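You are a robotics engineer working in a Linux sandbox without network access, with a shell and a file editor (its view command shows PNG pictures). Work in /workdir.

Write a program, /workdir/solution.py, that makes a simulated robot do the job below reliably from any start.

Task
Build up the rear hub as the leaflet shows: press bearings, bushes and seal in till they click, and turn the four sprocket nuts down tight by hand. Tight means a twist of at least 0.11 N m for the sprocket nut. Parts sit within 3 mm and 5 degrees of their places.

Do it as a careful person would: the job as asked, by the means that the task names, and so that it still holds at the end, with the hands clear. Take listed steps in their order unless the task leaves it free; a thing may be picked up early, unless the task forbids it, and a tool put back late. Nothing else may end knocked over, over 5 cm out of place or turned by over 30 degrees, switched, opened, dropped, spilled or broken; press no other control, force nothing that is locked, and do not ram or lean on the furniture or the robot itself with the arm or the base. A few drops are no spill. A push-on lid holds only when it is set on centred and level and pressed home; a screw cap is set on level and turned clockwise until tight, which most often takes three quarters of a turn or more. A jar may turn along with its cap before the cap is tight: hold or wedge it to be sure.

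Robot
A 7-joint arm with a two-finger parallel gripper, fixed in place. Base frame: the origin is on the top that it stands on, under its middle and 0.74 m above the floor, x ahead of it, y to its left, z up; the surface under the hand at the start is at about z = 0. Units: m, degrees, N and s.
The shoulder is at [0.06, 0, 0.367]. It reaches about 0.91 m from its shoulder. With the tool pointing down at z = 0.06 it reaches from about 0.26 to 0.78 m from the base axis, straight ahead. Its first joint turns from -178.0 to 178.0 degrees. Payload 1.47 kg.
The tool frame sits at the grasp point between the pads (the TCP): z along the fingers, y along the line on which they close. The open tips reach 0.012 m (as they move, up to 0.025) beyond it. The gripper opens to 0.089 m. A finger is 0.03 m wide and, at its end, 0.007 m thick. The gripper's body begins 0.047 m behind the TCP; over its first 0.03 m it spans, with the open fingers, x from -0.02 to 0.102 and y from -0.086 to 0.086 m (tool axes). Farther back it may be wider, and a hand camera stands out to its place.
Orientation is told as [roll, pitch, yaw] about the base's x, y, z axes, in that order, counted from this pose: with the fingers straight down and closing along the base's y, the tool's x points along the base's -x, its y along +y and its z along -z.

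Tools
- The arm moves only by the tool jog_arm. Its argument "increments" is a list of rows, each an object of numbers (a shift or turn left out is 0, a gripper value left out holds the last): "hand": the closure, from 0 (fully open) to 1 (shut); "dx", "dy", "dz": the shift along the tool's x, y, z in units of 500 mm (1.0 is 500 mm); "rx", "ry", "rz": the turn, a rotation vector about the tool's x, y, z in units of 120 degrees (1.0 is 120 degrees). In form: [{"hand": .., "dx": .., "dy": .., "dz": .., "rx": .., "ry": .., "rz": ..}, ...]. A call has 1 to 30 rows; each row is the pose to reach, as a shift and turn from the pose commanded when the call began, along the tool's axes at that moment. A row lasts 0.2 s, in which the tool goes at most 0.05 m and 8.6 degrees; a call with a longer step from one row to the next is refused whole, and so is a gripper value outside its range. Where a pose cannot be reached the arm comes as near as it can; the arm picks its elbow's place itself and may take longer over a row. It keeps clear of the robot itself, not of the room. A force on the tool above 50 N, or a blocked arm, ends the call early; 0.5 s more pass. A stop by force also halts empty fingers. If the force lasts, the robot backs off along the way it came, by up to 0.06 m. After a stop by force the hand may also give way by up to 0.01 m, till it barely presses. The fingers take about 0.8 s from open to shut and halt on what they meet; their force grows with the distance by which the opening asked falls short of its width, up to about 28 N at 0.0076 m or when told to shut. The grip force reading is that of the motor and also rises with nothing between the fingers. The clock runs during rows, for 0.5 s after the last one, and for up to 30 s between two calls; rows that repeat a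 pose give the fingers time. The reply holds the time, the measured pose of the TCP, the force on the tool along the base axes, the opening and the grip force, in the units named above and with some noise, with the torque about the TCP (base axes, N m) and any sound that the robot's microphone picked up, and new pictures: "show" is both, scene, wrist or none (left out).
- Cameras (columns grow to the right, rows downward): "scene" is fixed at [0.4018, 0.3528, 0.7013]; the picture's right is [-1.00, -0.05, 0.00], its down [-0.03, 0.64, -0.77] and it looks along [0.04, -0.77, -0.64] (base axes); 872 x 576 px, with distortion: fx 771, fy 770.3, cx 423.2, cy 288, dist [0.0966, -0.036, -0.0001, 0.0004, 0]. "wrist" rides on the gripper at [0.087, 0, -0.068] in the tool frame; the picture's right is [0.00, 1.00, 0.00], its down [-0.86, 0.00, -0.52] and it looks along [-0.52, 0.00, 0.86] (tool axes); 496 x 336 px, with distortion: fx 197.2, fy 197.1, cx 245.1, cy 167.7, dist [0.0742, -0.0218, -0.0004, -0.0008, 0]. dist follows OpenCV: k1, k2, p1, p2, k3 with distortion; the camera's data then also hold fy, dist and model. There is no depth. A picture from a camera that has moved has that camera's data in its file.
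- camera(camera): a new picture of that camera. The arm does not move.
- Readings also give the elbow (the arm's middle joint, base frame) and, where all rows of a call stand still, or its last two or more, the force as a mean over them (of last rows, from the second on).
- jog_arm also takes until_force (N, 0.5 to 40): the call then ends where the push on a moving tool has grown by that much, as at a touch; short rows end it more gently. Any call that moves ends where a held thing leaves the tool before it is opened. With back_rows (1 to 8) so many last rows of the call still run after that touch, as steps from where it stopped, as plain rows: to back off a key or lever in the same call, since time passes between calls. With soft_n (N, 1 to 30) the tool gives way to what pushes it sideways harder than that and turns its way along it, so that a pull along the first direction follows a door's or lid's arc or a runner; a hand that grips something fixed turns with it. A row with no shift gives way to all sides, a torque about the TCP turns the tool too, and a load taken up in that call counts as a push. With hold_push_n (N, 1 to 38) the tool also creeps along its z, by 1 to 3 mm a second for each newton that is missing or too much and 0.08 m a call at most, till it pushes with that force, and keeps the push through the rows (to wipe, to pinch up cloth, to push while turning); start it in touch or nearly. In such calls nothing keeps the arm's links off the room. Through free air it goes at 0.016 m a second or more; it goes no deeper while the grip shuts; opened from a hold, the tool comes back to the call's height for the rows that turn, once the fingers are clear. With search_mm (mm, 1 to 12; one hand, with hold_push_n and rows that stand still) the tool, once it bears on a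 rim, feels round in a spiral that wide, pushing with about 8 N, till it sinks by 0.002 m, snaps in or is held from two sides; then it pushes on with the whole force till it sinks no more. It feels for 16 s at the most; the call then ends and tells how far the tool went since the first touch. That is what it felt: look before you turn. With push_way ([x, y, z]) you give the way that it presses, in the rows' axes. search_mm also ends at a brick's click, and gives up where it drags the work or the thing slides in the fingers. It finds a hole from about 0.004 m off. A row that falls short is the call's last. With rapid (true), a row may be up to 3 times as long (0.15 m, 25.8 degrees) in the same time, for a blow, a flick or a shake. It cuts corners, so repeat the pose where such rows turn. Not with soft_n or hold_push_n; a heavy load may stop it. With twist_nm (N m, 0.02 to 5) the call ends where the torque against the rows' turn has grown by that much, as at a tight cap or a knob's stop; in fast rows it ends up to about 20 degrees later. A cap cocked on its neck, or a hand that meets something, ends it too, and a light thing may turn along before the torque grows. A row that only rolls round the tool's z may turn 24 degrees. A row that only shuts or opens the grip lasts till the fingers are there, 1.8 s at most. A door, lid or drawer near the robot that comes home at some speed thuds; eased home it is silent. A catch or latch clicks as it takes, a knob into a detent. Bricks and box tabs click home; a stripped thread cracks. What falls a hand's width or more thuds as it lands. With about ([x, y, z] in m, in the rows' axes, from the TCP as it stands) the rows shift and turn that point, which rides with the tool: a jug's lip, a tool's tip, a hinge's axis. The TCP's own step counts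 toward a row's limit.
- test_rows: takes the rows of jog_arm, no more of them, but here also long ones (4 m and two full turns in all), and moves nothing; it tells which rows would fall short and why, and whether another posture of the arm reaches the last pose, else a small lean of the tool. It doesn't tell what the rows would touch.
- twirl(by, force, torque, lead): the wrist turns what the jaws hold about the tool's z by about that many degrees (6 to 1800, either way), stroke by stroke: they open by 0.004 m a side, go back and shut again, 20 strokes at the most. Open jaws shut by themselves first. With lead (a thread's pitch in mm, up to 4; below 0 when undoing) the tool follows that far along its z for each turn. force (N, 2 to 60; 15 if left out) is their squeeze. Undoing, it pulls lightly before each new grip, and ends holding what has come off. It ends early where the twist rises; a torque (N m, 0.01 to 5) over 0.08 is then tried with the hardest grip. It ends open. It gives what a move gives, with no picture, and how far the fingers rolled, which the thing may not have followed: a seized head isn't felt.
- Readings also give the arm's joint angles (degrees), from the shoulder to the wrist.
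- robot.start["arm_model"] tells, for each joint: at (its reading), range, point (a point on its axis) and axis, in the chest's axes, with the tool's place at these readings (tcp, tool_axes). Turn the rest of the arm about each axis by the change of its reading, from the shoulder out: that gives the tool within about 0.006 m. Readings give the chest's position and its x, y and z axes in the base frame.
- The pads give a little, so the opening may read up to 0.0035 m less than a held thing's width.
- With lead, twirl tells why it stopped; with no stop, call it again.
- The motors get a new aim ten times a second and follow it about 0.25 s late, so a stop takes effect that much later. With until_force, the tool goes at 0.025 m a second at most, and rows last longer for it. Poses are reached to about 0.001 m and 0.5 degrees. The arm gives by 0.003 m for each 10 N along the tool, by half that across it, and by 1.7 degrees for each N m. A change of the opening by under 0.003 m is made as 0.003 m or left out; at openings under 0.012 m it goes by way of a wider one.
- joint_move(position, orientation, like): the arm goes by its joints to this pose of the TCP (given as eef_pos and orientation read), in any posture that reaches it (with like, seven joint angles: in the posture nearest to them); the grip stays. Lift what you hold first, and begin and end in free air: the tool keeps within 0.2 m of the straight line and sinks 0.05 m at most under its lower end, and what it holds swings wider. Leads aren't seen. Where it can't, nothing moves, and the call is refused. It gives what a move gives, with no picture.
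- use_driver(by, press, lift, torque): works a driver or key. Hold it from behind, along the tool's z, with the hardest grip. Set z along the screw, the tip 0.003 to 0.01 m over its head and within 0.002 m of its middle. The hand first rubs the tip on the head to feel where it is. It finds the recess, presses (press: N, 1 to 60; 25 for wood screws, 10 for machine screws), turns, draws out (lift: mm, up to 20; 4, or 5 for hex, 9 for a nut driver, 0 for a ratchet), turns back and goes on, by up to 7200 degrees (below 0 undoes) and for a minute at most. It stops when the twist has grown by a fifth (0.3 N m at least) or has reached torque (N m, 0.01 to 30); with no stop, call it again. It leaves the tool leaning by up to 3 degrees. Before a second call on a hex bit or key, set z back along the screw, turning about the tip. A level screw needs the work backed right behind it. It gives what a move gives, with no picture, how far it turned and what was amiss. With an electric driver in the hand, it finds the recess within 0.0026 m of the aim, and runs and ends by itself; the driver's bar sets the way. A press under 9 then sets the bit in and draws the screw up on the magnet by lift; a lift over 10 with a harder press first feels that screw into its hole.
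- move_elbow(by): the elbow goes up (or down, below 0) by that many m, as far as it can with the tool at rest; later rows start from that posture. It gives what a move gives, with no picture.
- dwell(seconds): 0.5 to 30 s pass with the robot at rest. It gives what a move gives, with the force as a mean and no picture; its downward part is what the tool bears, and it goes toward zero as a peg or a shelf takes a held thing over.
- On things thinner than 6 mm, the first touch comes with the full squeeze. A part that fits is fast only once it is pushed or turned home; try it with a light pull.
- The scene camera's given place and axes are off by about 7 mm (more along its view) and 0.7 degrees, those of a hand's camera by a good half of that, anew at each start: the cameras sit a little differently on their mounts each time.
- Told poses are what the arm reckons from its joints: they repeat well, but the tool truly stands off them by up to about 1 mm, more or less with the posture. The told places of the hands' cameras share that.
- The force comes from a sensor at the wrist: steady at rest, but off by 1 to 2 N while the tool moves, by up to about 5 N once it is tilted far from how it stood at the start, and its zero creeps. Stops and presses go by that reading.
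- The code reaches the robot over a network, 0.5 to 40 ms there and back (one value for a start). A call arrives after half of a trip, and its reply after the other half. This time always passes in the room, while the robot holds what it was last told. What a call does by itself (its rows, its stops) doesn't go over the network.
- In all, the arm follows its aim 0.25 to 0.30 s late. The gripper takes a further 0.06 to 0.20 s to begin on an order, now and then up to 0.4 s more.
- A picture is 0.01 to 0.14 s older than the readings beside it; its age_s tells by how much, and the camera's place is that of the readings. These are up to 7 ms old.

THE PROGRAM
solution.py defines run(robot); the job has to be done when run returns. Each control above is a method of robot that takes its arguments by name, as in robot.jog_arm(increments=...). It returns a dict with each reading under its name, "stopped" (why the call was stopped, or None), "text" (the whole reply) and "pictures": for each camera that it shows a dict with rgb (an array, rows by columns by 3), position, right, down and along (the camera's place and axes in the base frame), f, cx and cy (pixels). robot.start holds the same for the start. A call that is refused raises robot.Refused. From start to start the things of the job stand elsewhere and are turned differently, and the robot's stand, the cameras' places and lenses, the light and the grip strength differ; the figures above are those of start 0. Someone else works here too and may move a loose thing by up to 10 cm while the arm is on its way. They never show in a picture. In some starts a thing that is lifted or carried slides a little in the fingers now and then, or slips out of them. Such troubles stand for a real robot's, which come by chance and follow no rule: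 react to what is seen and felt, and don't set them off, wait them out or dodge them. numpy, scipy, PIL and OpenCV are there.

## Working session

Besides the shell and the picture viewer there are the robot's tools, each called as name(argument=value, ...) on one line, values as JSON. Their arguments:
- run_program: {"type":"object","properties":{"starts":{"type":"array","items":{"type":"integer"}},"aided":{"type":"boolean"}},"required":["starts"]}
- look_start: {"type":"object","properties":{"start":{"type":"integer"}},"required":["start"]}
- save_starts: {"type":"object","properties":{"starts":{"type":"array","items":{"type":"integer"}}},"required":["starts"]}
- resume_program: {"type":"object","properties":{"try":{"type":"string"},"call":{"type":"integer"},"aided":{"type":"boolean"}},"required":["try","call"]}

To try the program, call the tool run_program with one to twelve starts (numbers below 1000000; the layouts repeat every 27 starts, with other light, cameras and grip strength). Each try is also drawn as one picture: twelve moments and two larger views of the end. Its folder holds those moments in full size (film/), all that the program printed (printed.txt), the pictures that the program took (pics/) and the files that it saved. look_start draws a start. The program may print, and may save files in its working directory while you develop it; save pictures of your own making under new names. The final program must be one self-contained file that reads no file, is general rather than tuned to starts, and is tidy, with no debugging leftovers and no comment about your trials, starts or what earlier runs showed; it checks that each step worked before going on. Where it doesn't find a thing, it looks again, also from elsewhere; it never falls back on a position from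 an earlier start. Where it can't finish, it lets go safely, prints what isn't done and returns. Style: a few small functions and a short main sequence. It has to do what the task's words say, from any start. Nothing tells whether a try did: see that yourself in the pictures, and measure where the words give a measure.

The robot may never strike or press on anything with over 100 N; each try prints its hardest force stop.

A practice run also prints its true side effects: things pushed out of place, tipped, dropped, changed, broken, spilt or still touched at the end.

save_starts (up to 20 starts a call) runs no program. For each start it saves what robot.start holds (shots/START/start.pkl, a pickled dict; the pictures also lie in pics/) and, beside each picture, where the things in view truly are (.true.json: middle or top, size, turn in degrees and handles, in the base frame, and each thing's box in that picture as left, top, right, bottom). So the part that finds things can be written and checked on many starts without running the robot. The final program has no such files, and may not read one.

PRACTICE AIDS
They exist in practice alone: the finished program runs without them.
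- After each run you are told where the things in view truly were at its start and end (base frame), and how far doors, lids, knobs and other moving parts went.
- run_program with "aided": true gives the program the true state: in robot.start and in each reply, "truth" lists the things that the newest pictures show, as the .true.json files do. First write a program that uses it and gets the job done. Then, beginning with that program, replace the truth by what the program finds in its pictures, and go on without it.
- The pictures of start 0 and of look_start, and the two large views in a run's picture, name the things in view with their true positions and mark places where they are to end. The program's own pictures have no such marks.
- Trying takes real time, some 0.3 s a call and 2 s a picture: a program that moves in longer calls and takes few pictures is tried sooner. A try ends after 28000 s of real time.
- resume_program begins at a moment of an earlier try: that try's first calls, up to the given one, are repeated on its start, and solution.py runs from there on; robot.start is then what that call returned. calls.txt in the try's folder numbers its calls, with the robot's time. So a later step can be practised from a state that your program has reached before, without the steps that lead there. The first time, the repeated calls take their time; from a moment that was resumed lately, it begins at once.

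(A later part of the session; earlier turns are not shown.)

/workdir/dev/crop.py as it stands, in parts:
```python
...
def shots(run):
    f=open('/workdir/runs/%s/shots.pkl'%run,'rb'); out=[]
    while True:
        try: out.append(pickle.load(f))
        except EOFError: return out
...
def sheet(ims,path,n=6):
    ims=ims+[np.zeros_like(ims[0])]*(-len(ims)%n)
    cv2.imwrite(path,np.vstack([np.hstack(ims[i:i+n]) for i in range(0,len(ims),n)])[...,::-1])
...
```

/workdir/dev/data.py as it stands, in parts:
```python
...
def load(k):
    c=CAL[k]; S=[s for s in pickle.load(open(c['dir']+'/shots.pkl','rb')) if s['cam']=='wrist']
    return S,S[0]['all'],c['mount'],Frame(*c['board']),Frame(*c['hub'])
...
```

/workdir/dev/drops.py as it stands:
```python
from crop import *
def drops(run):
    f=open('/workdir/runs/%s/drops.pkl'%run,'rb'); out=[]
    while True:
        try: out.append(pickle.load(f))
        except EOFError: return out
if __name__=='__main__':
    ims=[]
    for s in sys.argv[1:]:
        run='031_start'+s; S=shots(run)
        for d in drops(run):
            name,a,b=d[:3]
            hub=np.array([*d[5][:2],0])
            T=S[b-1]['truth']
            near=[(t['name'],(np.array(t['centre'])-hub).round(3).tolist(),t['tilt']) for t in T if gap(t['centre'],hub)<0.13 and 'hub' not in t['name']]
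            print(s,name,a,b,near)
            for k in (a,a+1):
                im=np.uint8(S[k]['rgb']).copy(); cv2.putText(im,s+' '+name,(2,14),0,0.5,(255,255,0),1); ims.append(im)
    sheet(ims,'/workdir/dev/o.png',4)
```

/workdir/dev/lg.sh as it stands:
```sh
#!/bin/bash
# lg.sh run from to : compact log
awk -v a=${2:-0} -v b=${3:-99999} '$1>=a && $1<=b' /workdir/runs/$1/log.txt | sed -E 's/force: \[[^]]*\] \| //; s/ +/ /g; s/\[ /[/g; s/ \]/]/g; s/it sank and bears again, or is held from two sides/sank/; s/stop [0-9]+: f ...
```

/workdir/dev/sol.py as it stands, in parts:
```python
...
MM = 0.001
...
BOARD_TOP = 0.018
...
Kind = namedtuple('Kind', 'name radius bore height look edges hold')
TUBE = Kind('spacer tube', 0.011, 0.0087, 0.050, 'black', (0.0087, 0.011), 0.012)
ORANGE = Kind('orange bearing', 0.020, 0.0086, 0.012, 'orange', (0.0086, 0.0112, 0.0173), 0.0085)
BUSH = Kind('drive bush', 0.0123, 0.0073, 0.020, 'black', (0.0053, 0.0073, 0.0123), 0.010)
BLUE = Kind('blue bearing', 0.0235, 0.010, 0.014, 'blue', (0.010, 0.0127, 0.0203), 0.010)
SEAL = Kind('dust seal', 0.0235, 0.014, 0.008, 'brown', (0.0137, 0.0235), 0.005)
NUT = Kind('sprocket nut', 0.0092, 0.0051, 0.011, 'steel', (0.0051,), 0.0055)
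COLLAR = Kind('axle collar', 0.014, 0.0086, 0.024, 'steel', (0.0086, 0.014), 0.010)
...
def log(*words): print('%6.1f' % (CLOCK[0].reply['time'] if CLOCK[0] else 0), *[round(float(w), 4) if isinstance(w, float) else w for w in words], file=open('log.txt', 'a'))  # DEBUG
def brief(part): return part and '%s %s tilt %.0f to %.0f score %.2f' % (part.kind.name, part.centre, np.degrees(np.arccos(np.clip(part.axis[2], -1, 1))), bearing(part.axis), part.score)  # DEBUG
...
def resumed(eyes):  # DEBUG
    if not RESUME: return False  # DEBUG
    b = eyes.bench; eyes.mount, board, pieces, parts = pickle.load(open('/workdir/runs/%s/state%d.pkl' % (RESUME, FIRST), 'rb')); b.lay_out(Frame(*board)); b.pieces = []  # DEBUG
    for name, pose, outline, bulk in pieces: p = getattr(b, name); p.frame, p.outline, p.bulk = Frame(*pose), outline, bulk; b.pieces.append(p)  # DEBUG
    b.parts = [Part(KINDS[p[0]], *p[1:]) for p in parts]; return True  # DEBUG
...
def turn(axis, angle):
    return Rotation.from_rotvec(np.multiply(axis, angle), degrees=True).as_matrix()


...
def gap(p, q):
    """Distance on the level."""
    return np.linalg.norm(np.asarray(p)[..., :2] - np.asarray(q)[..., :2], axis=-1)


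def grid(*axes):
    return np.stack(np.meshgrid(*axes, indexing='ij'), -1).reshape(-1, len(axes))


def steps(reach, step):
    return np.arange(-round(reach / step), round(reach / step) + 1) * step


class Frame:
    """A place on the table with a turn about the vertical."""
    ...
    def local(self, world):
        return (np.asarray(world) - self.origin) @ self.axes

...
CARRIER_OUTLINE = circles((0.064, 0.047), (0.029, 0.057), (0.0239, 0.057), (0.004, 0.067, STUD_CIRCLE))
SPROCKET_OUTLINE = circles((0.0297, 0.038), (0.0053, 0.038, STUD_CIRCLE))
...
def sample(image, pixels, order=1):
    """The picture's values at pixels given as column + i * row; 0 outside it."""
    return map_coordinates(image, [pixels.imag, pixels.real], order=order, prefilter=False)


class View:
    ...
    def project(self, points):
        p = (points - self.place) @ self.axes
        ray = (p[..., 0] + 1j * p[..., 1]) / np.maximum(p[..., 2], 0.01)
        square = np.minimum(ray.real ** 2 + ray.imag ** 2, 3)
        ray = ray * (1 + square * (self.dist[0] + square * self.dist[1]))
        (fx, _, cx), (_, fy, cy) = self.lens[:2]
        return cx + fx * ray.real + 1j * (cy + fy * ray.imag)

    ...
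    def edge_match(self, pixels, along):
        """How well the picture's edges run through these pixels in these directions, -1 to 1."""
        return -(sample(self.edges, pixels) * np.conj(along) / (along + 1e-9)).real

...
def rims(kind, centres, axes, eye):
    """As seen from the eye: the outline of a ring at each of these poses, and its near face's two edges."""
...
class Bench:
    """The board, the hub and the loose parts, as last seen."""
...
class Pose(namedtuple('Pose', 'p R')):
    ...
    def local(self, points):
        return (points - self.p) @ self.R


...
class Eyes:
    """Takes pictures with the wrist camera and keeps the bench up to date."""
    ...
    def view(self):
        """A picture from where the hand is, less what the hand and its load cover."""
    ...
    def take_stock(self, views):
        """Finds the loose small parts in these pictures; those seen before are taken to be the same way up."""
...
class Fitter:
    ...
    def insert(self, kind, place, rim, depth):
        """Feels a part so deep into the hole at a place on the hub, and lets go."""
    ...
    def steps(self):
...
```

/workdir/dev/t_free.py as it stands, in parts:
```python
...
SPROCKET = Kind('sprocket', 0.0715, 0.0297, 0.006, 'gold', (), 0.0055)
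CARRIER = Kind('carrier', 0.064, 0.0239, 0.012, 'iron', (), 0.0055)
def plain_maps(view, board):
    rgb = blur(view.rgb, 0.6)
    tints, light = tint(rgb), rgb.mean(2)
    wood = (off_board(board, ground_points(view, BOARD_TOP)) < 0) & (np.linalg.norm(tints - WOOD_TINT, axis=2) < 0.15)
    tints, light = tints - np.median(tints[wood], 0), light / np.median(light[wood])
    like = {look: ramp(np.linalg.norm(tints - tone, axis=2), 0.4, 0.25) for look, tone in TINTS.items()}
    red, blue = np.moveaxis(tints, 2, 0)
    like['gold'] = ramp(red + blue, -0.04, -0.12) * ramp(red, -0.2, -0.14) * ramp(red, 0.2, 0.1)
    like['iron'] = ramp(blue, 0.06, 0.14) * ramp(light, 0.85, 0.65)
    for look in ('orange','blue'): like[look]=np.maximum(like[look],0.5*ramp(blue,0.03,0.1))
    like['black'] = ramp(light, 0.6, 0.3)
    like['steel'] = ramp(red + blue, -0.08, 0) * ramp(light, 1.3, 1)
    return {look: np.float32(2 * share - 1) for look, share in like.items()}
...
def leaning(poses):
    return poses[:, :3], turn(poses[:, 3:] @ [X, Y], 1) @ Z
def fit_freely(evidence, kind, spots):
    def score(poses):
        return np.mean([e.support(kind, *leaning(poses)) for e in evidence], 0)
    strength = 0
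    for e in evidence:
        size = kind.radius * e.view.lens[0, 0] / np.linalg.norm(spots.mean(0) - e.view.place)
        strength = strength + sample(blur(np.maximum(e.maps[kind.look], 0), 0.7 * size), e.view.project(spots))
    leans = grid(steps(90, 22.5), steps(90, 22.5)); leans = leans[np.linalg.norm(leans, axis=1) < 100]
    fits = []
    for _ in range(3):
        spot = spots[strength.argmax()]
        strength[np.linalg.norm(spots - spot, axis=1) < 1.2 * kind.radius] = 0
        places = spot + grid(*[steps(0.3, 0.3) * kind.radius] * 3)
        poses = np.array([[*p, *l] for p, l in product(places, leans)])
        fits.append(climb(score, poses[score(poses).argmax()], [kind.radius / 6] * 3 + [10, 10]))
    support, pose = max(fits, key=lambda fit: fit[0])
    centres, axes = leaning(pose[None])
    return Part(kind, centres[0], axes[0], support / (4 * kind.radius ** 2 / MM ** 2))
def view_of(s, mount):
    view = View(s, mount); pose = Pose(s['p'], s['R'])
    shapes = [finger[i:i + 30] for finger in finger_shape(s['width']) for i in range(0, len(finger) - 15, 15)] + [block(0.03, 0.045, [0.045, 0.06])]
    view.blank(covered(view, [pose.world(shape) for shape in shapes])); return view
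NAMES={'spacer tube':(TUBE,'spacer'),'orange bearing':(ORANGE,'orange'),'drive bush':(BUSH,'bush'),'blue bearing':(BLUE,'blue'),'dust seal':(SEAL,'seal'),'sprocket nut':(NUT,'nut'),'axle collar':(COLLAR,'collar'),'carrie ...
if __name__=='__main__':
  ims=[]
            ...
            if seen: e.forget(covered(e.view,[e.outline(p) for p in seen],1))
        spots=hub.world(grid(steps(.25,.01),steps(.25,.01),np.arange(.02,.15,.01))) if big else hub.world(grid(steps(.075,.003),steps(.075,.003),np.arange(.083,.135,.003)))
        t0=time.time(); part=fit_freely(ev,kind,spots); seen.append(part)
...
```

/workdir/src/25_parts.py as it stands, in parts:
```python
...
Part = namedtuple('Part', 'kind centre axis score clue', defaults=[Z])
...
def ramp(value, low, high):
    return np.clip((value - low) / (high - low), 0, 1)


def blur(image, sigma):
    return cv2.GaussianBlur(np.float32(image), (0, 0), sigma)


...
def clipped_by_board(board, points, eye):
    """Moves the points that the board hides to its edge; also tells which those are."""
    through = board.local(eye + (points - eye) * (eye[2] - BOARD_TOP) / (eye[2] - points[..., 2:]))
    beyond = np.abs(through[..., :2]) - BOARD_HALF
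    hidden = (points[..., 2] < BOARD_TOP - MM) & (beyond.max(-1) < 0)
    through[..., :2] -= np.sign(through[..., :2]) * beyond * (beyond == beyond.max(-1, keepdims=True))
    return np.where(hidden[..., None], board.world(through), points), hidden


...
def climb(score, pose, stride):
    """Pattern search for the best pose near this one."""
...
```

View /workdir/dev/o.png

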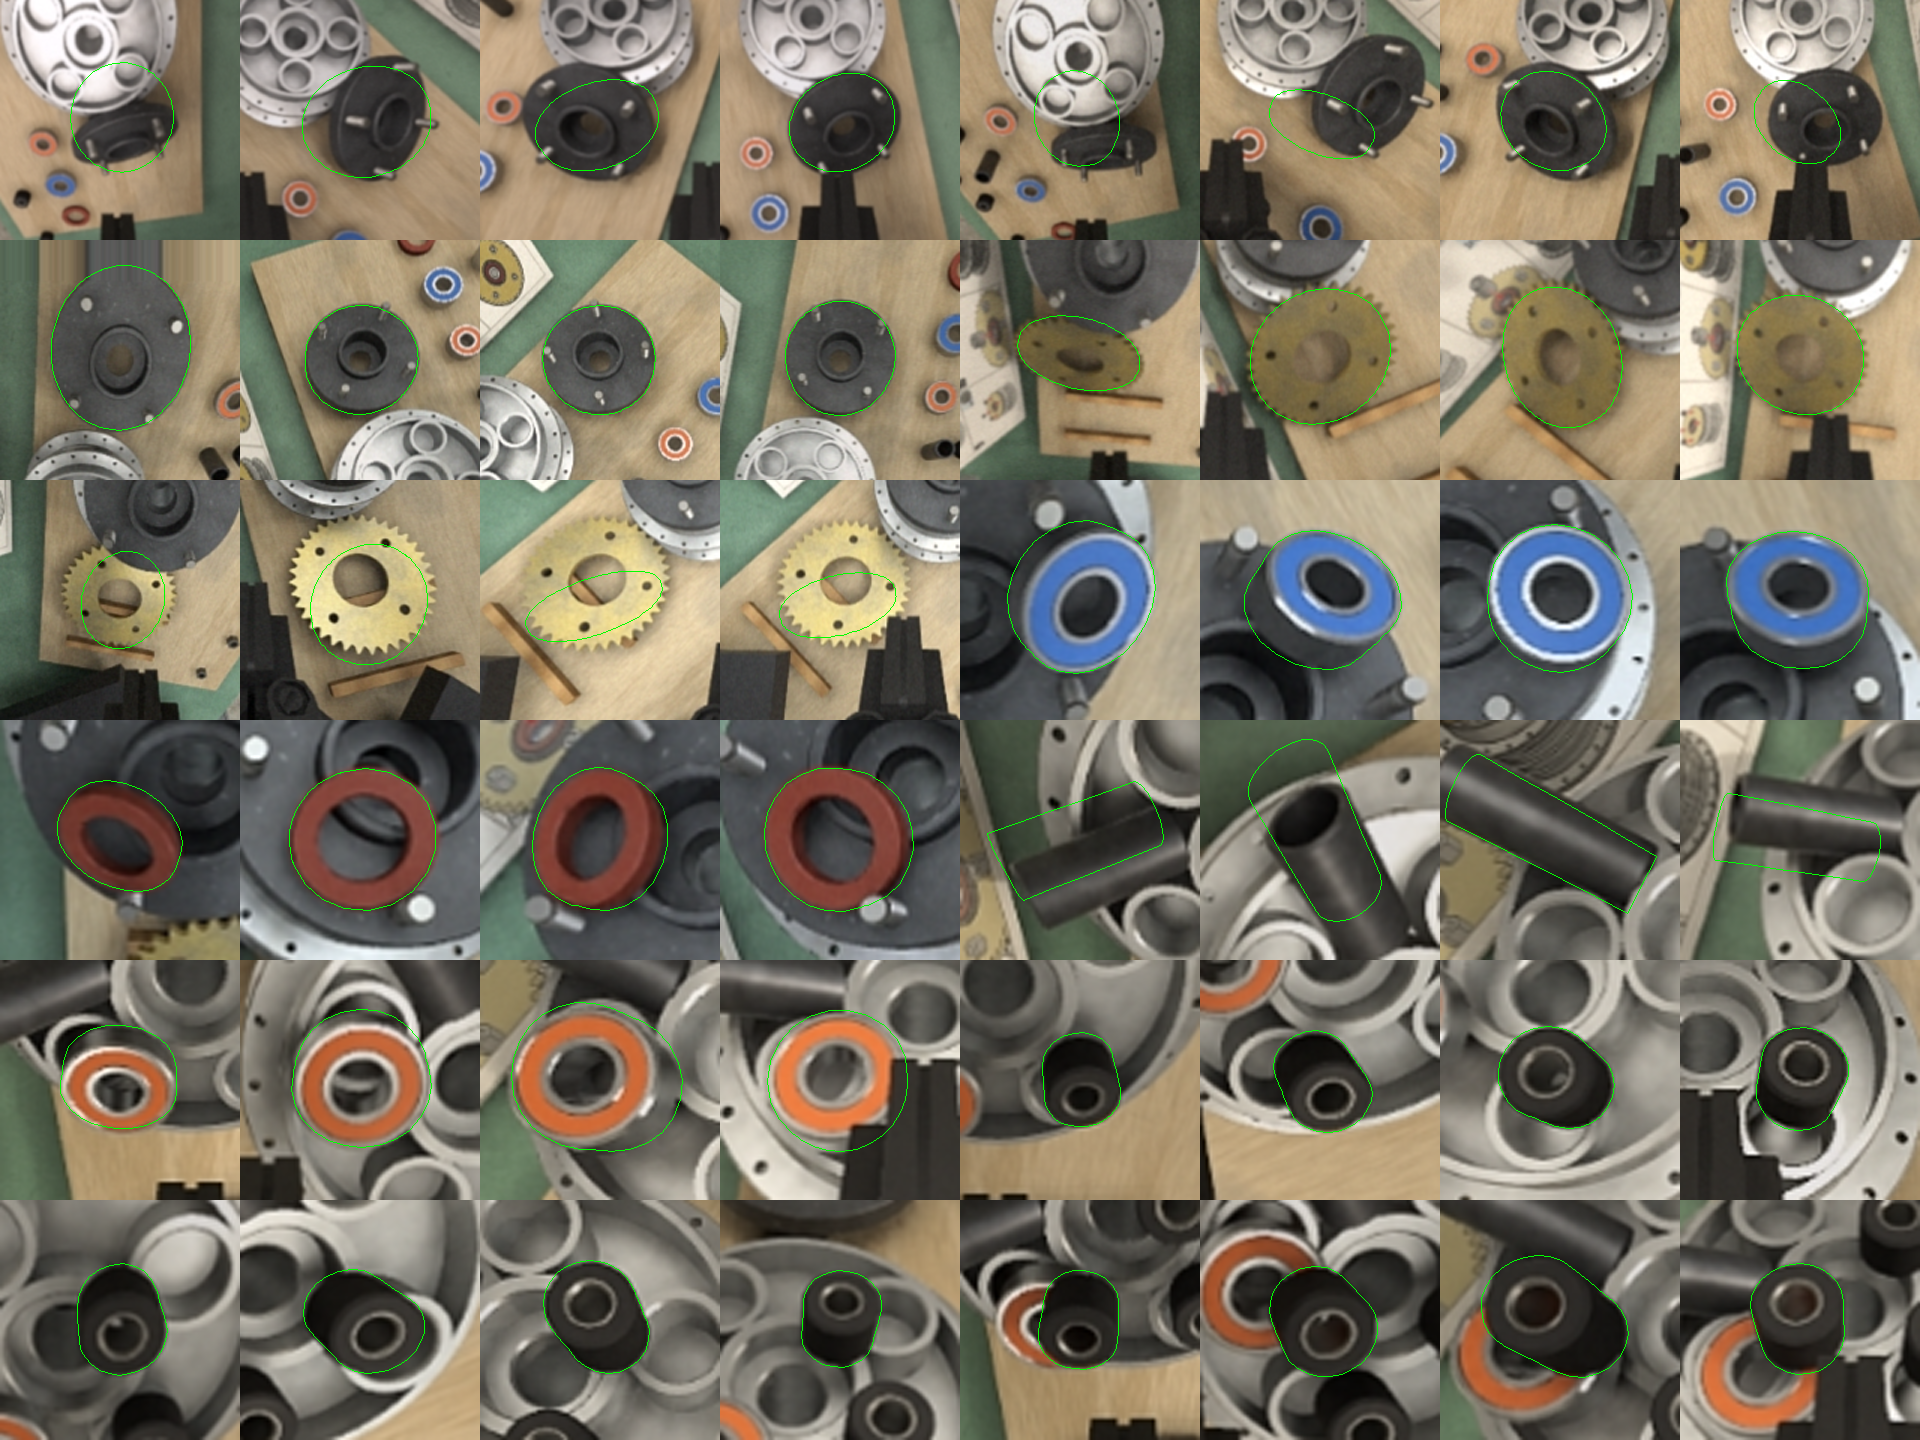

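```bash
cd /workdir/dev; cp src_ctx7a/25_parts.py ../src/; ./build.sh; python - <<'EOF'
s=open('t_free.py').read()
a=s.index('def fit_freely'); b=s.index('def view_of')
s=s[:a]+'''def fit_freely(evidence, kind, spots):
    def score(poses):
        centres, axes = leaning(poses)
        above = centres[:, 2] - kind.radius * np.hypot(*axes.T[:2]) > BOARD_TOP - 0.005
        return np.where(above, np.mean([e.support(kind, centres, axes) for e in evidence], 0), -np.inf)
    strength = 0
    for e in evidence:
        size = kind.radius * e.view.lens[0, 0] / np.linalg.norm(spots.mean(0) - e.view.place)
        strength = strength + sample(blur(np.maximum(e.maps[kind.look], 0), 0.7 * size), e.view.project(spots))
    leans = grid(steps(90, 22.5), steps(90, 22.5))
    poses = np.array([[*spot, *lean] for spot, lean in product(spots[np.argsort(-strength)[:120]], leans[gap(leans, 0 * Z) < 100])])
    seeds = poses[np.argsort(-score(poses))[:40:10]]
    support, pose = max((climb(score, seed, [kind.radius / 8] * 3 + [8, 8]) for seed in seeds), key=lambda fit: fit[0])
    centres, axes = leaning(pose[None])
    return Part(kind, centres[0], axes[0], support / (4 * kind.radius ** 2 / MM ** 2))
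'''+s[b:]
s=s.replace("like['black'] = ramp(light, 0.6, 0.3)","like['black'] = ramp(light, 0.6, 0.3) * ramp(red, -0.27, -0.2)")
s=s.replace("grid(steps(.075,.003),steps(.075,.003),np.arange(.083,.135,.003))","grid(steps(.075,.004),steps(.075,.004),np.arange(.083,.135,.004))")
open('t_free.py','w').write(s)
EOF
python t_free.py 57 75 64 69 79 68 61 59 80 76
```

```text
57 carrier [ 0.4421 -0.0983  0.0227] tilt 7 to 56 score 0.84 [true arrier off [ -3.9   8.7 -39.2] tilt 36 yaw 179.0] 2.1s
75 carrier [ 0.4051 -0.1295  0.0222] tilt 8 to -157 score 0.69 [true arrier off [ -1.9   4.5 -39.8] tilt 36 yaw 180.0] 2.3s
64 carrier [ 0.5118 -0.3246  0.0372] tilt 5 to -90 score 0.82 [true arrier off [ 0.8 -0.6 -5.8] tilt 0 yaw -45.0] 2.2s
69 sprocket [ 0.3698 -0.1918  0.0462] tilt 21 to 119 score 0.55 [true rocket off [ 0.8  1.2 -6.8] tilt 26 yaw -24.0] 2.2s
79 sprocket [0.1738 0.2934 0.0213] tilt 6 to 54 score 1.17 [true rocket off [ -8.2  -0.6 -10.7] tilt 9 yaw 39.0] 2.5s
68 blue bearing [0.5465 0.0117 0.118 ] tilt 16 to -50 score 0.52 [true earing off [-0.5 -0.3 -2. ] tilt 16 yaw 13.0] 1.7s
68 dust seal [0.5069 0.0764 0.1169] tilt 20 to 130 score 0.73 [true t seal off [-0.1 -0.6 -1.1] tilt 20 yaw 11.0] 1.6s
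61 spacer tube [ 0.4493 -0.3153  0.0981] tilt 60 to 55 score 0.85 [true r tube off [ 0.3 -0.3 -0.9] tilt 59 yaw 169.0] 1.8s
61 orange bearing [ 0.4065 -0.3106  0.0978] tilt 5 to -131 score 0.46 [true earing off [ 0.5 -0.6 -1.3] tilt 0 yaw -31.0] 1.6s
61 drive bush [ 0.3752 -0.3545  0.1022] tilt 2 to 90 score 1.16 [true e bush off [ 1.2 -1.5 -0.8] tilt 0 yaw 24.0] 1.3s
61 drive bush [ 0.4128 -0.3742  0.1027] tilt 2 to 180 score 1.26 [true e bush off [ 0.8 -1.2 -0.3] tilt 0 yaw -43.0] 1.4s
61 drive bush [ 0.4092 -0.3501  0.0769] tilt 59 to 136 score 0.30 [true e bush off [ -2.8  22.9 -26.1] tilt 0 yaw -43.0] 1.4s
59 spacer tube [0.6431 0.1652 0.1217] tilt 55 to -159 score 0.18 [true r tube off [282.1 174.2  92.7] tilt 90 yaw -158.0] 2.3s
59 orange bearing [0.5903 0.0688 0.0978] tilt 3 to -81 score 0.49 [true earing off [ 1.3 -0.2 -1.3] tilt 0 yaw 15.0] 1.6s
59 drive bush [0.5465 0.1016 0.0882] tilt 89 to 171 score 1.31 [true e bush off [ 0.5 -0.4 -0.8] tilt 89 yaw 75.0] 1.3s
59 drive bush [0.5616 0.0819 0.1045] tilt 92 to 163 score 0.93 [true e bush off [ 0.6 -0.1 -0.5] tilt 89 yaw -109.0] 1.3s
59 drive bush [0.5477 0.1444 0.0897] tilt 95 to -141 score 1.15 [true e bush off [-0.3  0.4  2.7] tilt 90 yaw -52.0] 1.3s
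80 sprocket nut [0.6226 0.0097 0.1216] tilt 90 to -12 score 0.58 [true et nut off [ 0.6 -0.3 -0.4] tilt 90 yaw -104.0] 1.4s
80 sprocket nut [0.6416 0.0587 0.119 ] tilt 5 to -96 score 0.88 [true et nut off [ 0.6 -0.3 -0. ] tilt 180 yaw -34.0] 1.4s
80 axle collar [ 0.6682 -0.0414  0.0923] tilt 67 to -73 score 0.17 [true collar off [128.2  26.6  60.3] tilt 90 yaw -25.0] 2.1s
80 sprocket nut [0.6063 0.0759 0.1193] tilt 2 to 180 score 0.78 [true et nut off [ 1.3 -1.1  0.3] tilt 180 yaw 124.0] 1.3s
76 sprocket nut [ 0.447  -0.3129  0.117 ] tilt 73 to -27 score 0.19 [true et nut off [ 18.  -78.9  81. ] tilt 180 yaw -164.0] 1.6s
76 sprocket nut [ 0.4341 -0.2732  0.1187] tilt 2 to -37 score 0.67 [true et nut off [ 0.1  0.8 -0.3] tilt 0 yaw -3.0] 1.4s
76 axle collar [ 0.4052 -0.3258  0.1063] tilt 120 to 119 score 0.11 [true collar off [-26.8 -90.8   0.3] tilt 58 yaw -160.0] 2.4s
76 sprocket nut [ 0.4705 -0.2577  0.1187] tilt 1 to 0 score 0.85 [true et nut off [-0.5  0.3 -0.3] tilt 0 yaw 130.0] 1.5s
```

```bash
cd /workdir/dev; python - <<'EOF'
s=open('/workdir/src/25_parts.py').read()
s=s.replace("hidden = (points[..., 2] < BOARD_TOP - MM) & (beyond.max(-1) < 0)","hidden = (points[..., 2] < BOARD_TOP - MM) & (np.abs(beyond.max(-1) + 0.025) < 0.025)")
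open('/workdir/src/25_parts.py','w').write(s)
s=open('t_free.py').read()
s=s.replace("""        centres, axes = leaning(poses)
        above = centres[:, 2] - kind.radius * np.hypot(*axes.T[:2]) > BOARD_TOP - 0.005
        return np.where(above, np.mean([e.support(kind, centres, axes) for e in evidence], 0), -np.inf)
""","""        return np.mean([e.support(kind, *leaning(poses)) for e in evidence], 0)
""")
s=s.replace("""    centres, axes = leaning(pose[None])
""","""    if kind.radius > 0.05:
        print('   rough', pose)
        outline = (SPROCKET_OUTLINE - 0.035 * Z) if kind is SPROCKET else CARRIER_OUTLINE - 0.04 * Z
        def match(poses):
            axes = turn(poses[:, 3:5] @ [X, Y], 1) @ turn(Z * poses[:, 5:], 1)
            points = np.einsum('nij,apj->anpi', axes, outline) + poses[:, None, :3]
            pixels = [e.view.project(points) for e in evidence]
            return np.mean([e.view.edge_match(p[0], p[1] - p[0]).mean(1) for e, p in zip(evidence, pixels)], 0)
        poses = np.r_[pose, 0] + grid(steps(.002,.002), steps(.002,.002), steps(.006,.002), steps(4,4), steps(4,4), steps(42, 4))
        m, pose = climb(match, poses[match(poses).argmax()], [MM] * 3 + [2, 2, 2]); print('   match', m, pose)
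        pose = pose[:5]
    centres, axes = leaning(pose[None])
""")
s=s.replace("CARRIER = Kind('carrier', 0.064, 0.0239, 0.012,","CARRIER = Kind('carrier', 0.064, 0.0239, 0.014,")
open('t_free.py','w').write(s)
EOF
./build.sh; python t_free.py 57 75 64 69 79
```

```text
   rough [  0.4474  -0.1067   0.055    9.25   -32.5   ]
   match 0.588076371591487 [  0.4481  -0.1067   0.0602   6.75   -34.5      1.5   ]
57 carrier [ 0.4481 -0.1067  0.0602] tilt 35 to -169 score 0.58 [true arrier off [ 2.1  0.3 -1.8] tilt 36 yaw 179.0] 5.1s
   rough [  0.4082  -0.1344   0.0492 -12.5    -31.5   ]
   match 0.5814579199893135 [  0.4092  -0.1347   0.061   -9.     -35.      -3.    ]
75 carrier [ 0.4092 -0.1347  0.061 ] tilt 36 to 166 score 0.57 [true arrier off [ 2.2 -0.7 -1. ] tilt 36 yaw 180.0] 5.6s
   rough [ 0.5126 -0.3251  0.0318 -0.5     0.5   ]
   match 0.5220463902785918 [  0.5106  -0.3236   0.0387   1.       0.5    -21.    ]
64 carrier [ 0.5106 -0.3236  0.0387] tilt 1 to -63 score 0.82 [true arrier off [-0.4  0.4 -4.2] tilt 0 yaw -45.0] 5.2s
   rough [  0.3696  -0.1915   0.0454 -18.     -10.    ]
   match 0.6480825598515262 [  0.3701  -0.193    0.0532 -22.     -14.     -27.    ]
69 sprocket [ 0.3701 -0.193   0.0532] tilt 26 to 122 score 0.55 [true rocket off [1.1 0.  0.2] tilt 26 yaw -24.0] 3.7s
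   rough [ 0.1823  0.2931  0.0317 -4.     11.25  ]
   match 0.9347221028602511 [ 0.1825  0.2931  0.0327 -6.5     6.25   39.5   ]
79 sprocket [0.1825 0.2931 0.0327] tilt 9 to 46 score 0.58 [true rocket off [ 0.5 -0.9  0.7] tilt 9 yaw 39.0] 3.4s
```

```bash
cd /workdir; for a in "030_start37 172 200" "030_start45 255 285" "028_start25 267 290" "028_start11 430 450" "030_start43 453 470"; do echo "--- $a"; set -- $a; W=260 dev/lg.sh $a | head -14; (cd dev; python -c "
from crop import *
for s in shots('$1'):
    if $2<s['time']<$3: print('   shot',s['time'],s['width'],s['p'],[(t['name'][-8:],t['centre']) for t in s['truth'] if np.linalg.norm(np.array(t['centre'])-s['p'])<0.04])
"); done; grep -h "searched" runs/0{28,30}_start*/log.txt | sed -E 's/.*\] *(force: \[[^]]*\] \| )?//; s/[-0-9.]+/N/g' | sort | uniq -c | sort -rn | cut -c1-250 | head -20
```

```text
--- 030_start37 172 200
 172.9 closed short 0.0005 w 0.0239 27.6 [-0.2, -0.7, -0.2]
 174.4 lost load 0.0239 1.6 [0.3991 -0.5521 0.1026] .07, -0.01, -0.01]
 174.4 AGAIN the part slipped out of the fingers
 184.9 blue bearing [0.4593 -0.4575 0.025] tilt 0 to 0 score 0.42
 184.9 dust seal [0.5137 -0.5139 0.022] tilt 0 to 0 score 0.85
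 184.9 sprocket nut [0.1998 -0.3961 0.0055] tilt 180 to -180 score 1.61
 184.9 drive bush [0.5317 -0.599 0.01] tilt 0 to 0 score 1.22
 184.9 axle collar [0.4273 -0.5183 0.03] tilt 0 to 0 score 0.77
 184.9 drive bush [0.3577 -0.5442 0.0123] tilt 90 to -134 score 1.13
 184.9 sprocket nut [0.1899 -0.2507 0.0235] tilt 0 to 0 score 0.94
 184.9 sprocket nut [0.1405 -0.2042 0.0235] tilt 0 to 0 score 1.01
 184.9 sprocket nut [0.0766 -0.2097 0.0235] tilt 0 to 0 score 0.93
 184.9 spacer tube [0.4826 -0.5888 0.043] tilt 0 to 0 score 0.58
 184.9 spacer tube [0.3925 -0.4956 0.043] tilt 0 to 0 score 0.62
   shot 177.1 0.0239 [ 0.5106 -0.6225  0.1798] [('ive bush', [0.516, -0.628, 0.156])]
   shot 178.8 0.0239 [ 0.4173 -0.5286  0.1795] [('ive bush', [0.423, -0.535, 0.155])]
   shot 180.4 0.0239 [ 0.3248 -0.4347  0.1799] [('ive bush', [0.33, -0.441, 0.156])]
   shot 181.8 0.0239 [ 0.2322 -0.3406  0.18  ] [('ive bush', [0.237, -0.348, 0.155])]
   shot 183.4 0.0239 [ 0.1421 -0.2528  0.196 ] [('ive bush', [0.142, -0.252, 0.17])]
   shot 184.9 0.0239 [ 0.0496 -0.1741  0.2149] [('ive bush', [0.05, -0.164, 0.191])]
--- 030_start45 255 285
 256.1 closed short 0.0007 w 0.0236 27.8 [0.0, 0.5, 0.0]
 257.7 lost load 0.0236 0.0 [0.5377 -0.6708 0.0962] [-0.05, -0.01, 0.01]
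 257.7 AGAIN the part slipped out of the fingers
 264.8 HEARD thud
 264.8 posture [-63.2844 9.0907 0.0006 142.073 0.0075 8.8376 -0.0091] [-58.1 9.7 -4.4 141.4 3.5 8.6 -2.9] the held thing left the tool; the commanded pose is now the measured one
 267.8 blue bearing [0.5111 -0.5439 0.025] tilt 0 to 0 score 0.35
 267.8 dust seal [0.5947 -0.6363 0.0201] tilt 48 to -43 score 0.45
 267.8 axle collar [0.1413 -0.4009 0.014] tilt 90 to -126 score 0.94
 267.8 sprocket nut [0.2037 -0.3437 0.0235] tilt 0 to 0 score 1.24
 267.8 sprocket nut [0.2554 -0.4498 0.0235] tilt 0 to 0 score 1.12
 267.8 drive bush [0.2961 -0.442 0.0303] tilt 90 to 162 score 0.94
 267.8 sprocket nut [0.1202 -0.2663 0.0235] tilt 0 to 0 score 0.96
 267.8 sprocket nut [0.1635 -0.3267 0.0235] tilt 0 to 0 score 1.11
 279.6 refit 2 drive bush [0.2963 -0.442 0.0303] tilt 90 to 160 score 1.20 [0.3 0. 0.] [true e bush off [-0.7 0. 0.3] tilt 90 yaw -109.0]
   shot 260.3 0.0236 [ 0.5359 -0.6601  0.1662] [('ive bush', [0.542, -0.669, 0.133])]
   shot 261.6 0.0236 [ 0.4708 -0.6156  0.1795] [('ive bush', [0.471, -0.614, 0.145])]
   shot 263.2 0.0236 [ 0.3749 -0.5256  0.18  ] [('ive bush', [0.374, -0.524, 0.145])]
   shot 264.8 0.0 [ 0.2828 -0.4385  0.1799] []
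   shot 266.3 0.0 [ 0.1834 -0.3447  0.1793] []
   shot 267.8 0.0 [ 0.0894 -0.2606  0.1958] []
   shot 276.3 0.0 [ 0.302  -0.4424  0.1164] []
   shot 279.6 0.0 [ 0.2922 -0.4474  0.1162] []
--- 028_start25 267 290
 268.1 closed short 0.0005 w 0.024 27.6 [0.2, -0.3, -0.3]
 270.5 lost load 0.024 1.2 [0.4654 0.4016 0.16] 
 270.5 AGAIN the part slipped out of the fingers
 272.1 HEARD thud
 281.8 blue bearing [0.5017 0.4771 0.025] tilt 0 to 0 score 0.50
 281.8 dust seal [0.5565 0.5592 0.022] tilt 0 to 0 score 0.79
 281.8 axle collar [0.4372 0.2269 0.012] tilt 0 to 0 score 1.13
 281.8 drive bush [0.4647 0.4011 0.028] tilt 0 to 0 score 1.50
 281.8 sprocket nut [0.2899 0.1348 0.0235] tilt 0 to 0 score 1.14
 281.8 sprocket nut [0.3289 0.1662 0.0235] tilt 0 to 0 score 1.03
 281.8 sprocket nut [0.37 0.2066 0.0235] tilt 0 to 0 score 1.33
 281.8 sprocket nut [0.2205 0.0889 0.0235] tilt 0 to 0 score 0.95
 281.8 grasp [0. 0. 0.0249] facing 0.0 tilt 0.0 0.0376 None
   shot 274.8 0.0 [0.6431 0.5144 0.1756] []
   shot 276.3 0.0 [0.5732 0.4368 0.1802] []
   shot 277.7 0.0 [0.4824 0.3412 0.1799] []
   shot 279.1 0.0 [0.391  0.2451 0.1798] []
   shot 280.6 0.0 [0.3062 0.1536 0.1964] []
   shot 281.8 0.0 [0.2441 0.0691 0.193 ] []
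--- 028_start11 430 450
 431.4 closed short 0.0004 w 0.0421 4.7 [0.5, -0.2, 1.7]
 433.6 lost load 0.0394 0.2 [0.4647 0.386 0.0937] [-0.01, -0.02, 0.0]
 433.6 AGAIN the part slipped out of the fingers
 445.3 dust seal [0.4642 0.3854 0.022] tilt 0 to 0 score 0.84
 445.3 axle collar [0.422 0.1524 0.014] tilt 90 to -45 score 0.96
 445.3 sprocket nut [0.3101 0.0632 0.0092] tilt 90 to -43 score 0.61
 445.3 sprocket nut [0.4796 0.2173 0.0055] tilt 180 to -180 score 1.31
 445.3 axle collar [0.3843 0.6661 0.014] tilt 90 to 136 score 0.87
 445.3 axle collar [0.3656 0.6434 0.014] tilt 90 to 140 score 0.49
 445.3 sprocket nut [0.2979 0.1304 0.0235] tilt 0 to 0 score 0.71
 445.3 sprocket nut [0.367 0.1447 0.0235] tilt 0 to 0 score 1.14
 445.3 axle collar [0.3478 0.6249 0.014] tilt 90 to 145 score 0.25
 445.3 grasp [0. 0. 0.022] facing 0.0 tilt 0.0 0.06 None
   shot 437.6 0.0 [0.6468 0.5171 0.1757] []
   shot 438.9 0.0 [0.581  0.4357 0.1799] []
   shot 441.1 0.0 [0.4955 0.3359 0.1791] []
   shot 442.4 0.0 [0.4088 0.2363 0.1801] []
   shot 443.9 0.0 [0.328  0.14   0.1959] []
   shot 445.3 0.0 [0.2231 0.0363 0.2144] []
--- 030_start43 453 470
 454.5 closed short 0.0008 w 0.0408 8.5 [0.0, 0.0, -0.3]
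 455.8 stopped stopped in row 5: the held thing left the tool; the commanded pose is now the measured one
 455.8 lost load 0.04 0.1 [0.6036 -0.5001 0.0902] 1.7, 47.3, -0.7]
 455.8 AGAIN the part slipped out of the fingers
 465.9 refused it found no way there; nothing moved [0.1063 -0.1471 0.2146] [-72.5292 -55.8122 -0.0028 175.8523 -0.0113 69.9684 -0.0174]
 465.9 refused it found no way there; nothing moved [0.1063 -0.1471 0.2146] [-72.5292 -55.8122 -0.0028 175.8523 -0.0113 69.9684 -0.0174]
 465.9 refused it found no way there; nothing moved [0.1063 -0.1471 0.2146] [-72.5292 -55.8122 -0.0028 175.8523 -0.0113 69.9684 -0.0174]
 465.9 refused it found no way there; nothing moved [0.1063 -0.1471 0.2146] [-72.5292 -55.8122 -0.0028 175.8523 -0.0113 69.9684 -0.0174]
 467.0 refused it found no way there; nothing moved [0.1063 -0.1471 0.25] [-72.5274 -58.9961 -0.0026 171.0624 -0.0103 77.9422 -0.0174]
 468.1 refused it found no way there; nothing moved [0.1063 -0.1471 0.32] [-72.5239 -60.2268 -0.0023 160.0341 -0.0091 90.2014 -0.0168]
 468.1 refused it found no way there; nothing moved [0.1063 -0.1471 0.2146] [-72.5292 -55.8122 -0.0028 175.8523 -0.0113 69.9684 -0.0174]
 468.1 refused it found no way there; nothing moved [0.1063 -0.1471 0.2146] [-72.5292 -55.8122 -0.0028 175.8523 -0.0113 69.9684 -0.0174]
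 468.1 refused it found no way there; nothing moved [0.1063 -0.1471 0.2146] [-72.5292 -55.8122 -0.0028 175.8523 -0.0113 69.9684 -0.0174]
 468.1 refused it found no way there; nothing moved [0.1063 -0.1471 0.2146] [-72.5292 -55.8122 -0.0028 175.8523 -0.0113 69.9684 -0.0174]
   shot 459.5 0.0 [ 0.5664 -0.5953  0.1753] []
   shot 461.6 0.0 [ 0.4889 -0.5265  0.1792] []
   shot 463.0 0.0 [ 0.3929 -0.4342  0.1793] []
   shot 464.4 0.0 [ 0.2986 -0.3434  0.1792] []
   shot 465.9 0.0 [ 0.2071 -0.2571  0.1958] []
     59 | stop N: it sank and bears again, or is held from two sides
     16 
```

```bash
cd /workdir/dev; cat > t_surveys.py <<'EOF'
# replays every logged survey: lists ghosts and misses
from crop import *
import re, glob, sol, os
from t_free import view_of
NAME={TUBE:'spacer',ORANGE:'orange',BUSH:'bush',BLUE:'blue',SEAL:'seal',NUT:'nut',COLLAR:'collar'}
sol.log=lambda *a:None
class FakeArm: pass
def state_eyes(run,n):
    mount,board,pieces,parts=pickle.load(open('/workdir/runs/%s/state%d.pkl'%(run,n),'rb'))
    arm=FakeArm(); b=arm.bench=Bench(Frame(*board)); eyes=Eyes(arm); eyes.mount=mount; b.pieces=[]
    for name,pose,outline,bulk in pieces:
        p=getattr(b,name); p.frame,p.outline=Frame(*pose),outline; b.pieces.append(p)
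        p.bulk=bulk if len(bulk[0])==len(p.bulk[0]) else [(0*Z,*x) for x in bulk]
    return eyes
def surveys(run):
    L=open('/workdir/runs/%s/log.txt'%run).read().split('\n'); step=0; seen=set()
    for l in L:
        m=re.match(r'\s*([\d.]+) == (\d+)',l)
        if m: step=int(m[2])
        m=re.match(r'\s*([\d.]+)    \w',l)
        if m and m[1] not in seen: seen.add(m[1]); yield float(m[1]),step
if __name__=='__main__':
  ims=[]
  for run in sys.argv[1:]:
    run=os.path.basename(run); S=shots(run)
    for k,(t,step) in enumerate(surveys(run)):
        if k>3: break
        eyes=state_eyes(run,step); idx=[i for i,s in enumerate(S) if s['time']<=t+.05]
        if k==0: sel=idx[3:9]
        else:
            sel=[idx[-1]]
            while S[sel[0]-1]['width']==S[sel[0]]['width'] and S[sel[0]]['time']-S[sel[0]-1]['time']<6 and len(sel)<12: sel.insert(0,sel[0]-1)
        views=[view_of(S[i],eyes.mount) for i in sel]; eyes.take_stock(views)
        T={tuple(x['centre']):x for i in sel for x in S[i]['truth'] if any(n in x['name'] for n in NAME.values()) and x['centre'][2]<0.05}
        out=[]
        for p in eyes.bench.parts:
            m=[c for c,x in T.items() if NAME[p.kind] in x['name'] and np.linalg.norm(p.centre-c)<0.012]
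            if not m:
                near=min(T.items(),key=lambda e:np.linalg.norm(p.centre-e[0]))
                out.append('GHOST %s uv %s near %s %.0f'%(brief(p),eyes.bench.board.local(p.centre)[:2].round(3),near[1]['name'][-8:],1e3*np.linalg.norm(p.centre-near[0])))
                v=min(views,key=lambda v:abs(v.project(p.centre)-248-140j)); c=v.project(p.centre)
                im=cv2.resize(cv2.getRectSubPix(np.uint8(v.rgb),(80,80),(c.real,c.imag)),(240,240),interpolation=cv2.INTER_CUBIC)
                o=(v.project(rims(p.kind,p.centre[None],p.axis[None],v.place)[0][0])-c)*3+120+120j; cv2.polylines(im,[np.int32(np.c_[o.real,o.imag])],True,(0,255,0)); cv2.putText(im,'%s %s %.2f'%(run[-9:],NAME[p.kind],p.score),(2,14),0,0.5,(255,255,0),1); ims.append(im)
        for c,x in T.items():
            if not any(NAME[p.kind] in x['name'] and np.linalg.norm(p.centre-c)<0.012 for p in eyes.bench.parts): out.append('MISS %s %s t%s uv %s'%(x['name'],c,x['tilt'],eyes.bench.board.local(np.array(c))[:2].round(3)))
        for o in out: print(run,t,len(sel),o,flush=True)
  if ims: sheet(ims,'/workdir/dev/g%s.png'%sys.argv[1][8:11],8)
EOF
(python t_surveys.py ../runs/028_start* > g1.txt 2>&1 & python t_surveys.py ../runs/030_start* > g2.txt 2>&1; wait); cat g1.txt g2.txt | sed -E 's/ +/ /g' | cut -c1-170; python -c "
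import cv2,numpy as np
cv2.imwrite('o.png',np.vstack([cv2.imread('g028.png'),cv2.imread('g030.png')]))"
```

```text
028_start11 33.4 6 GHOST axle collar [0.3868 0.669 0.014 ] tilt 90 to 140 score 0.68 uv [0.27 0.171] near ust seal 215
028_start11 33.4 6 GHOST sprocket nut [0.368 0.6515 0.0092] tilt 90 to 156 score 0.35 uv [0.245 0.174] near ust seal 226
028_start11 167.2 6 GHOST axle collar [0.373 0.6799 0.014 ] tilt 90 to -135 score 0.83 uv [0.269 0.189] near ust seal 232
028_start11 445.3 6 GHOST axle collar [0.3843 0.6661 0.014 ] tilt 90 to 136 score 0.87 uv [0.266 0.171] near ust seal 292
028_start11 445.3 6 GHOST axle collar [0.3656 0.6434 0.014 ] tilt 90 to 140 score 0.49 uv [0.237 0.17 ] near ust seal 276
028_start11 445.3 6 GHOST axle collar [0.3478 0.6249 0.014 ] tilt 90 to 145 score 0.25 uv [0.211 0.172] near ust seal 266
028_start11 563.2 6 GHOST axle collar [0.3864 0.6679 0.014 ] tilt 90 to 138 score 0.80 uv [0.269 0.171] near cket nut 453
028_start11 563.2 6 GHOST axle collar [0.3686 0.6471 0.014 ] tilt 90 to 140 score 0.42 uv [0.242 0.171] near cket nut 431
028_start12 32.3 6 GHOST axle collar [0.4272 0.1515 0.014 ] tilt 90 to 31 score 1.96 uv [-0.114 0.199] near cer tube 326
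028_start12 32.3 6 GHOST spacer tube [0.4245 0.1356 0.011 ] tilt 90 to 91 score 0.42 uv [-0.117 0.184] near cer tube 315
028_start5 71.0 6 GHOST spacer tube [0.5169 0.0328 0.029 ] tilt 90 to 35 score 0.68 uv [-0.028 -0.02 ] near cer tube 21
028_start5 71.0 6 MISS dark spacer tube (0.504, 0.023, 0.043) t0 uv [-0.04 -0.03]
030_start33 48.3 6 GHOST axle collar [ 0.6618 -0.2368 0.014 ] tilt 90 to 126 score 0.88 uv [0.135 0.195] near bearing 244
030_start33 48.3 6 GHOST sprocket nut [ 0.643 -0.2061 0.0055] tilt 0 to 0 score 0.71 uv [0.1 0.204] near bearing 254
030_start33 74.4 6 GHOST drive bush [ 0.2812 -0.2804 0.028 ] tilt 0 to 0 score 1.18 uv [-0.103 -0.105] near cer tube 16
030_start33 74.4 6 GHOST axle collar [ 0.6618 -0.2372 0.014 ] tilt 90 to 129 score 0.89 uv [0.135 0.195] near bearing 244
030_start33 74.4 6 GHOST sprocket nut [ 0.6402 -0.2089 0.0092] tilt 90 to -138 score 0.55 uv [0.1 0.2] near bearing 250
030_start33 74.4 6 MISS dark spacer tube (0.278, -0.286, 0.043) t0 uv [-0.102 -0.111]
030_start33 135.3 6 GHOST drive bush [ 0.2731 -0.278 0.028 ] tilt 0 to 0 score 1.15 uv [-0.111 -0.109] near cer tube 17
030_start33 135.3 6 GHOST axle collar [ 0.6627 -0.2385 0.014 ] tilt 90 to 125 score 0.75 uv [0.136 0.195] near bearing 244
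030_start33 135.3 6 MISS dark spacer tube (0.272, -0.285, 0.043) t0 uv [-0.107 -0.115]
030_start37 184.9 6 GHOST spacer tube [ 0.4826 -0.5888 0.043 ] tilt 0 to 0 score 0.58 uv [ 0.308 -0.125] near ive bush 62
030_start37 184.9 6 GHOST spacer tube [ 0.3925 -0.4956 0.043 ] tilt 0 to 0 score 0.62 uv [ 0.179 -0.123] near e collar 45
030_start37 184.9 6 GHOST spacer tube [ 0.2123 -0.3033 0.043 ] tilt 0 to 0 score 0.42 uv [-0.085 -0.116] near cket nut 60
030_start37 184.9 6 GHOST spacer tube [ 0.3039 -0.3973 0.043 ] tilt 0 to 0 score 0.59 uv [ 0.047 -0.117] near cket nut 108
030_start37 184.9 6 GHOST spacer tube [ 0.41 -0.505 0.043] tilt 0 to 0 score 0.29 uv [ 0.198 -0.118] near e collar 26
030_start42 546.6 5 GHOST axle collar [ 0.4053 -0.1261 0.014 ] tilt 90 to 60 score 0.60 uv [-0.123 0.176] near cket nut 290
030_start42 546.6 5 GHOST axle collar [ 0.4227 -0.1427 0.014 ] tilt 90 to 58 score 0.47 uv [-0.099 0.176] near cket nut 294
030_start43 46.4 6 GHOST axle collar [ 0.4722 -0.0472 0.014 ] tilt 90 to -21 score 1.65 uv [-0.123 0.205] near cket nut 303
030_start43 481.4 5 GHOST axle collar [ 0.4768 -0.0415 0.012 ] tilt 0 to 0 score 1.76 uv [-0.124 0.213] near cket nut 310
030_start45 267.8 3 GHOST sprocket nut [ 0.5169 -0.5428 0.0235] tilt 0 to 0 score 0.43 uv [ 0.204 -0.044] near bearing 7
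030_start45 267.8 3 MISS blue carrier bearing (0.51, -0.545, 0.025) t0 uv [ 0.2 -0.05]
030_start45 267.8 3 MISS brown dust seal (0.596, -0.636, 0.019) t45 uv [ 0.325 -0.058]
030_start46 49.9 6 GHOST sprocket nut [ 0.7325 -0.3087 0.0092] tilt 90 to -55 score 1.03 uv [0.236 0.194] near bearing 246
030_start46 367.3 6 GHOST axle collar [ 0.7122 -0.3189 0.014 ] tilt 90 to 50 score 0.53 uv [0.229 0.173] near bearing 194
030_start46 367.3 6 GHOST axle collar [ 0.6945 -0.3007 0.014 ] tilt 90 to 55 score 0.27 uv [0.204 0.173] near bearing 186
030_start47 411.2 6 GHOST axle collar [0.3653 0.2128 0.012 ] tilt 0 to 0 score 1.27 uv [-0.135 0.207] near cket nut 318
```

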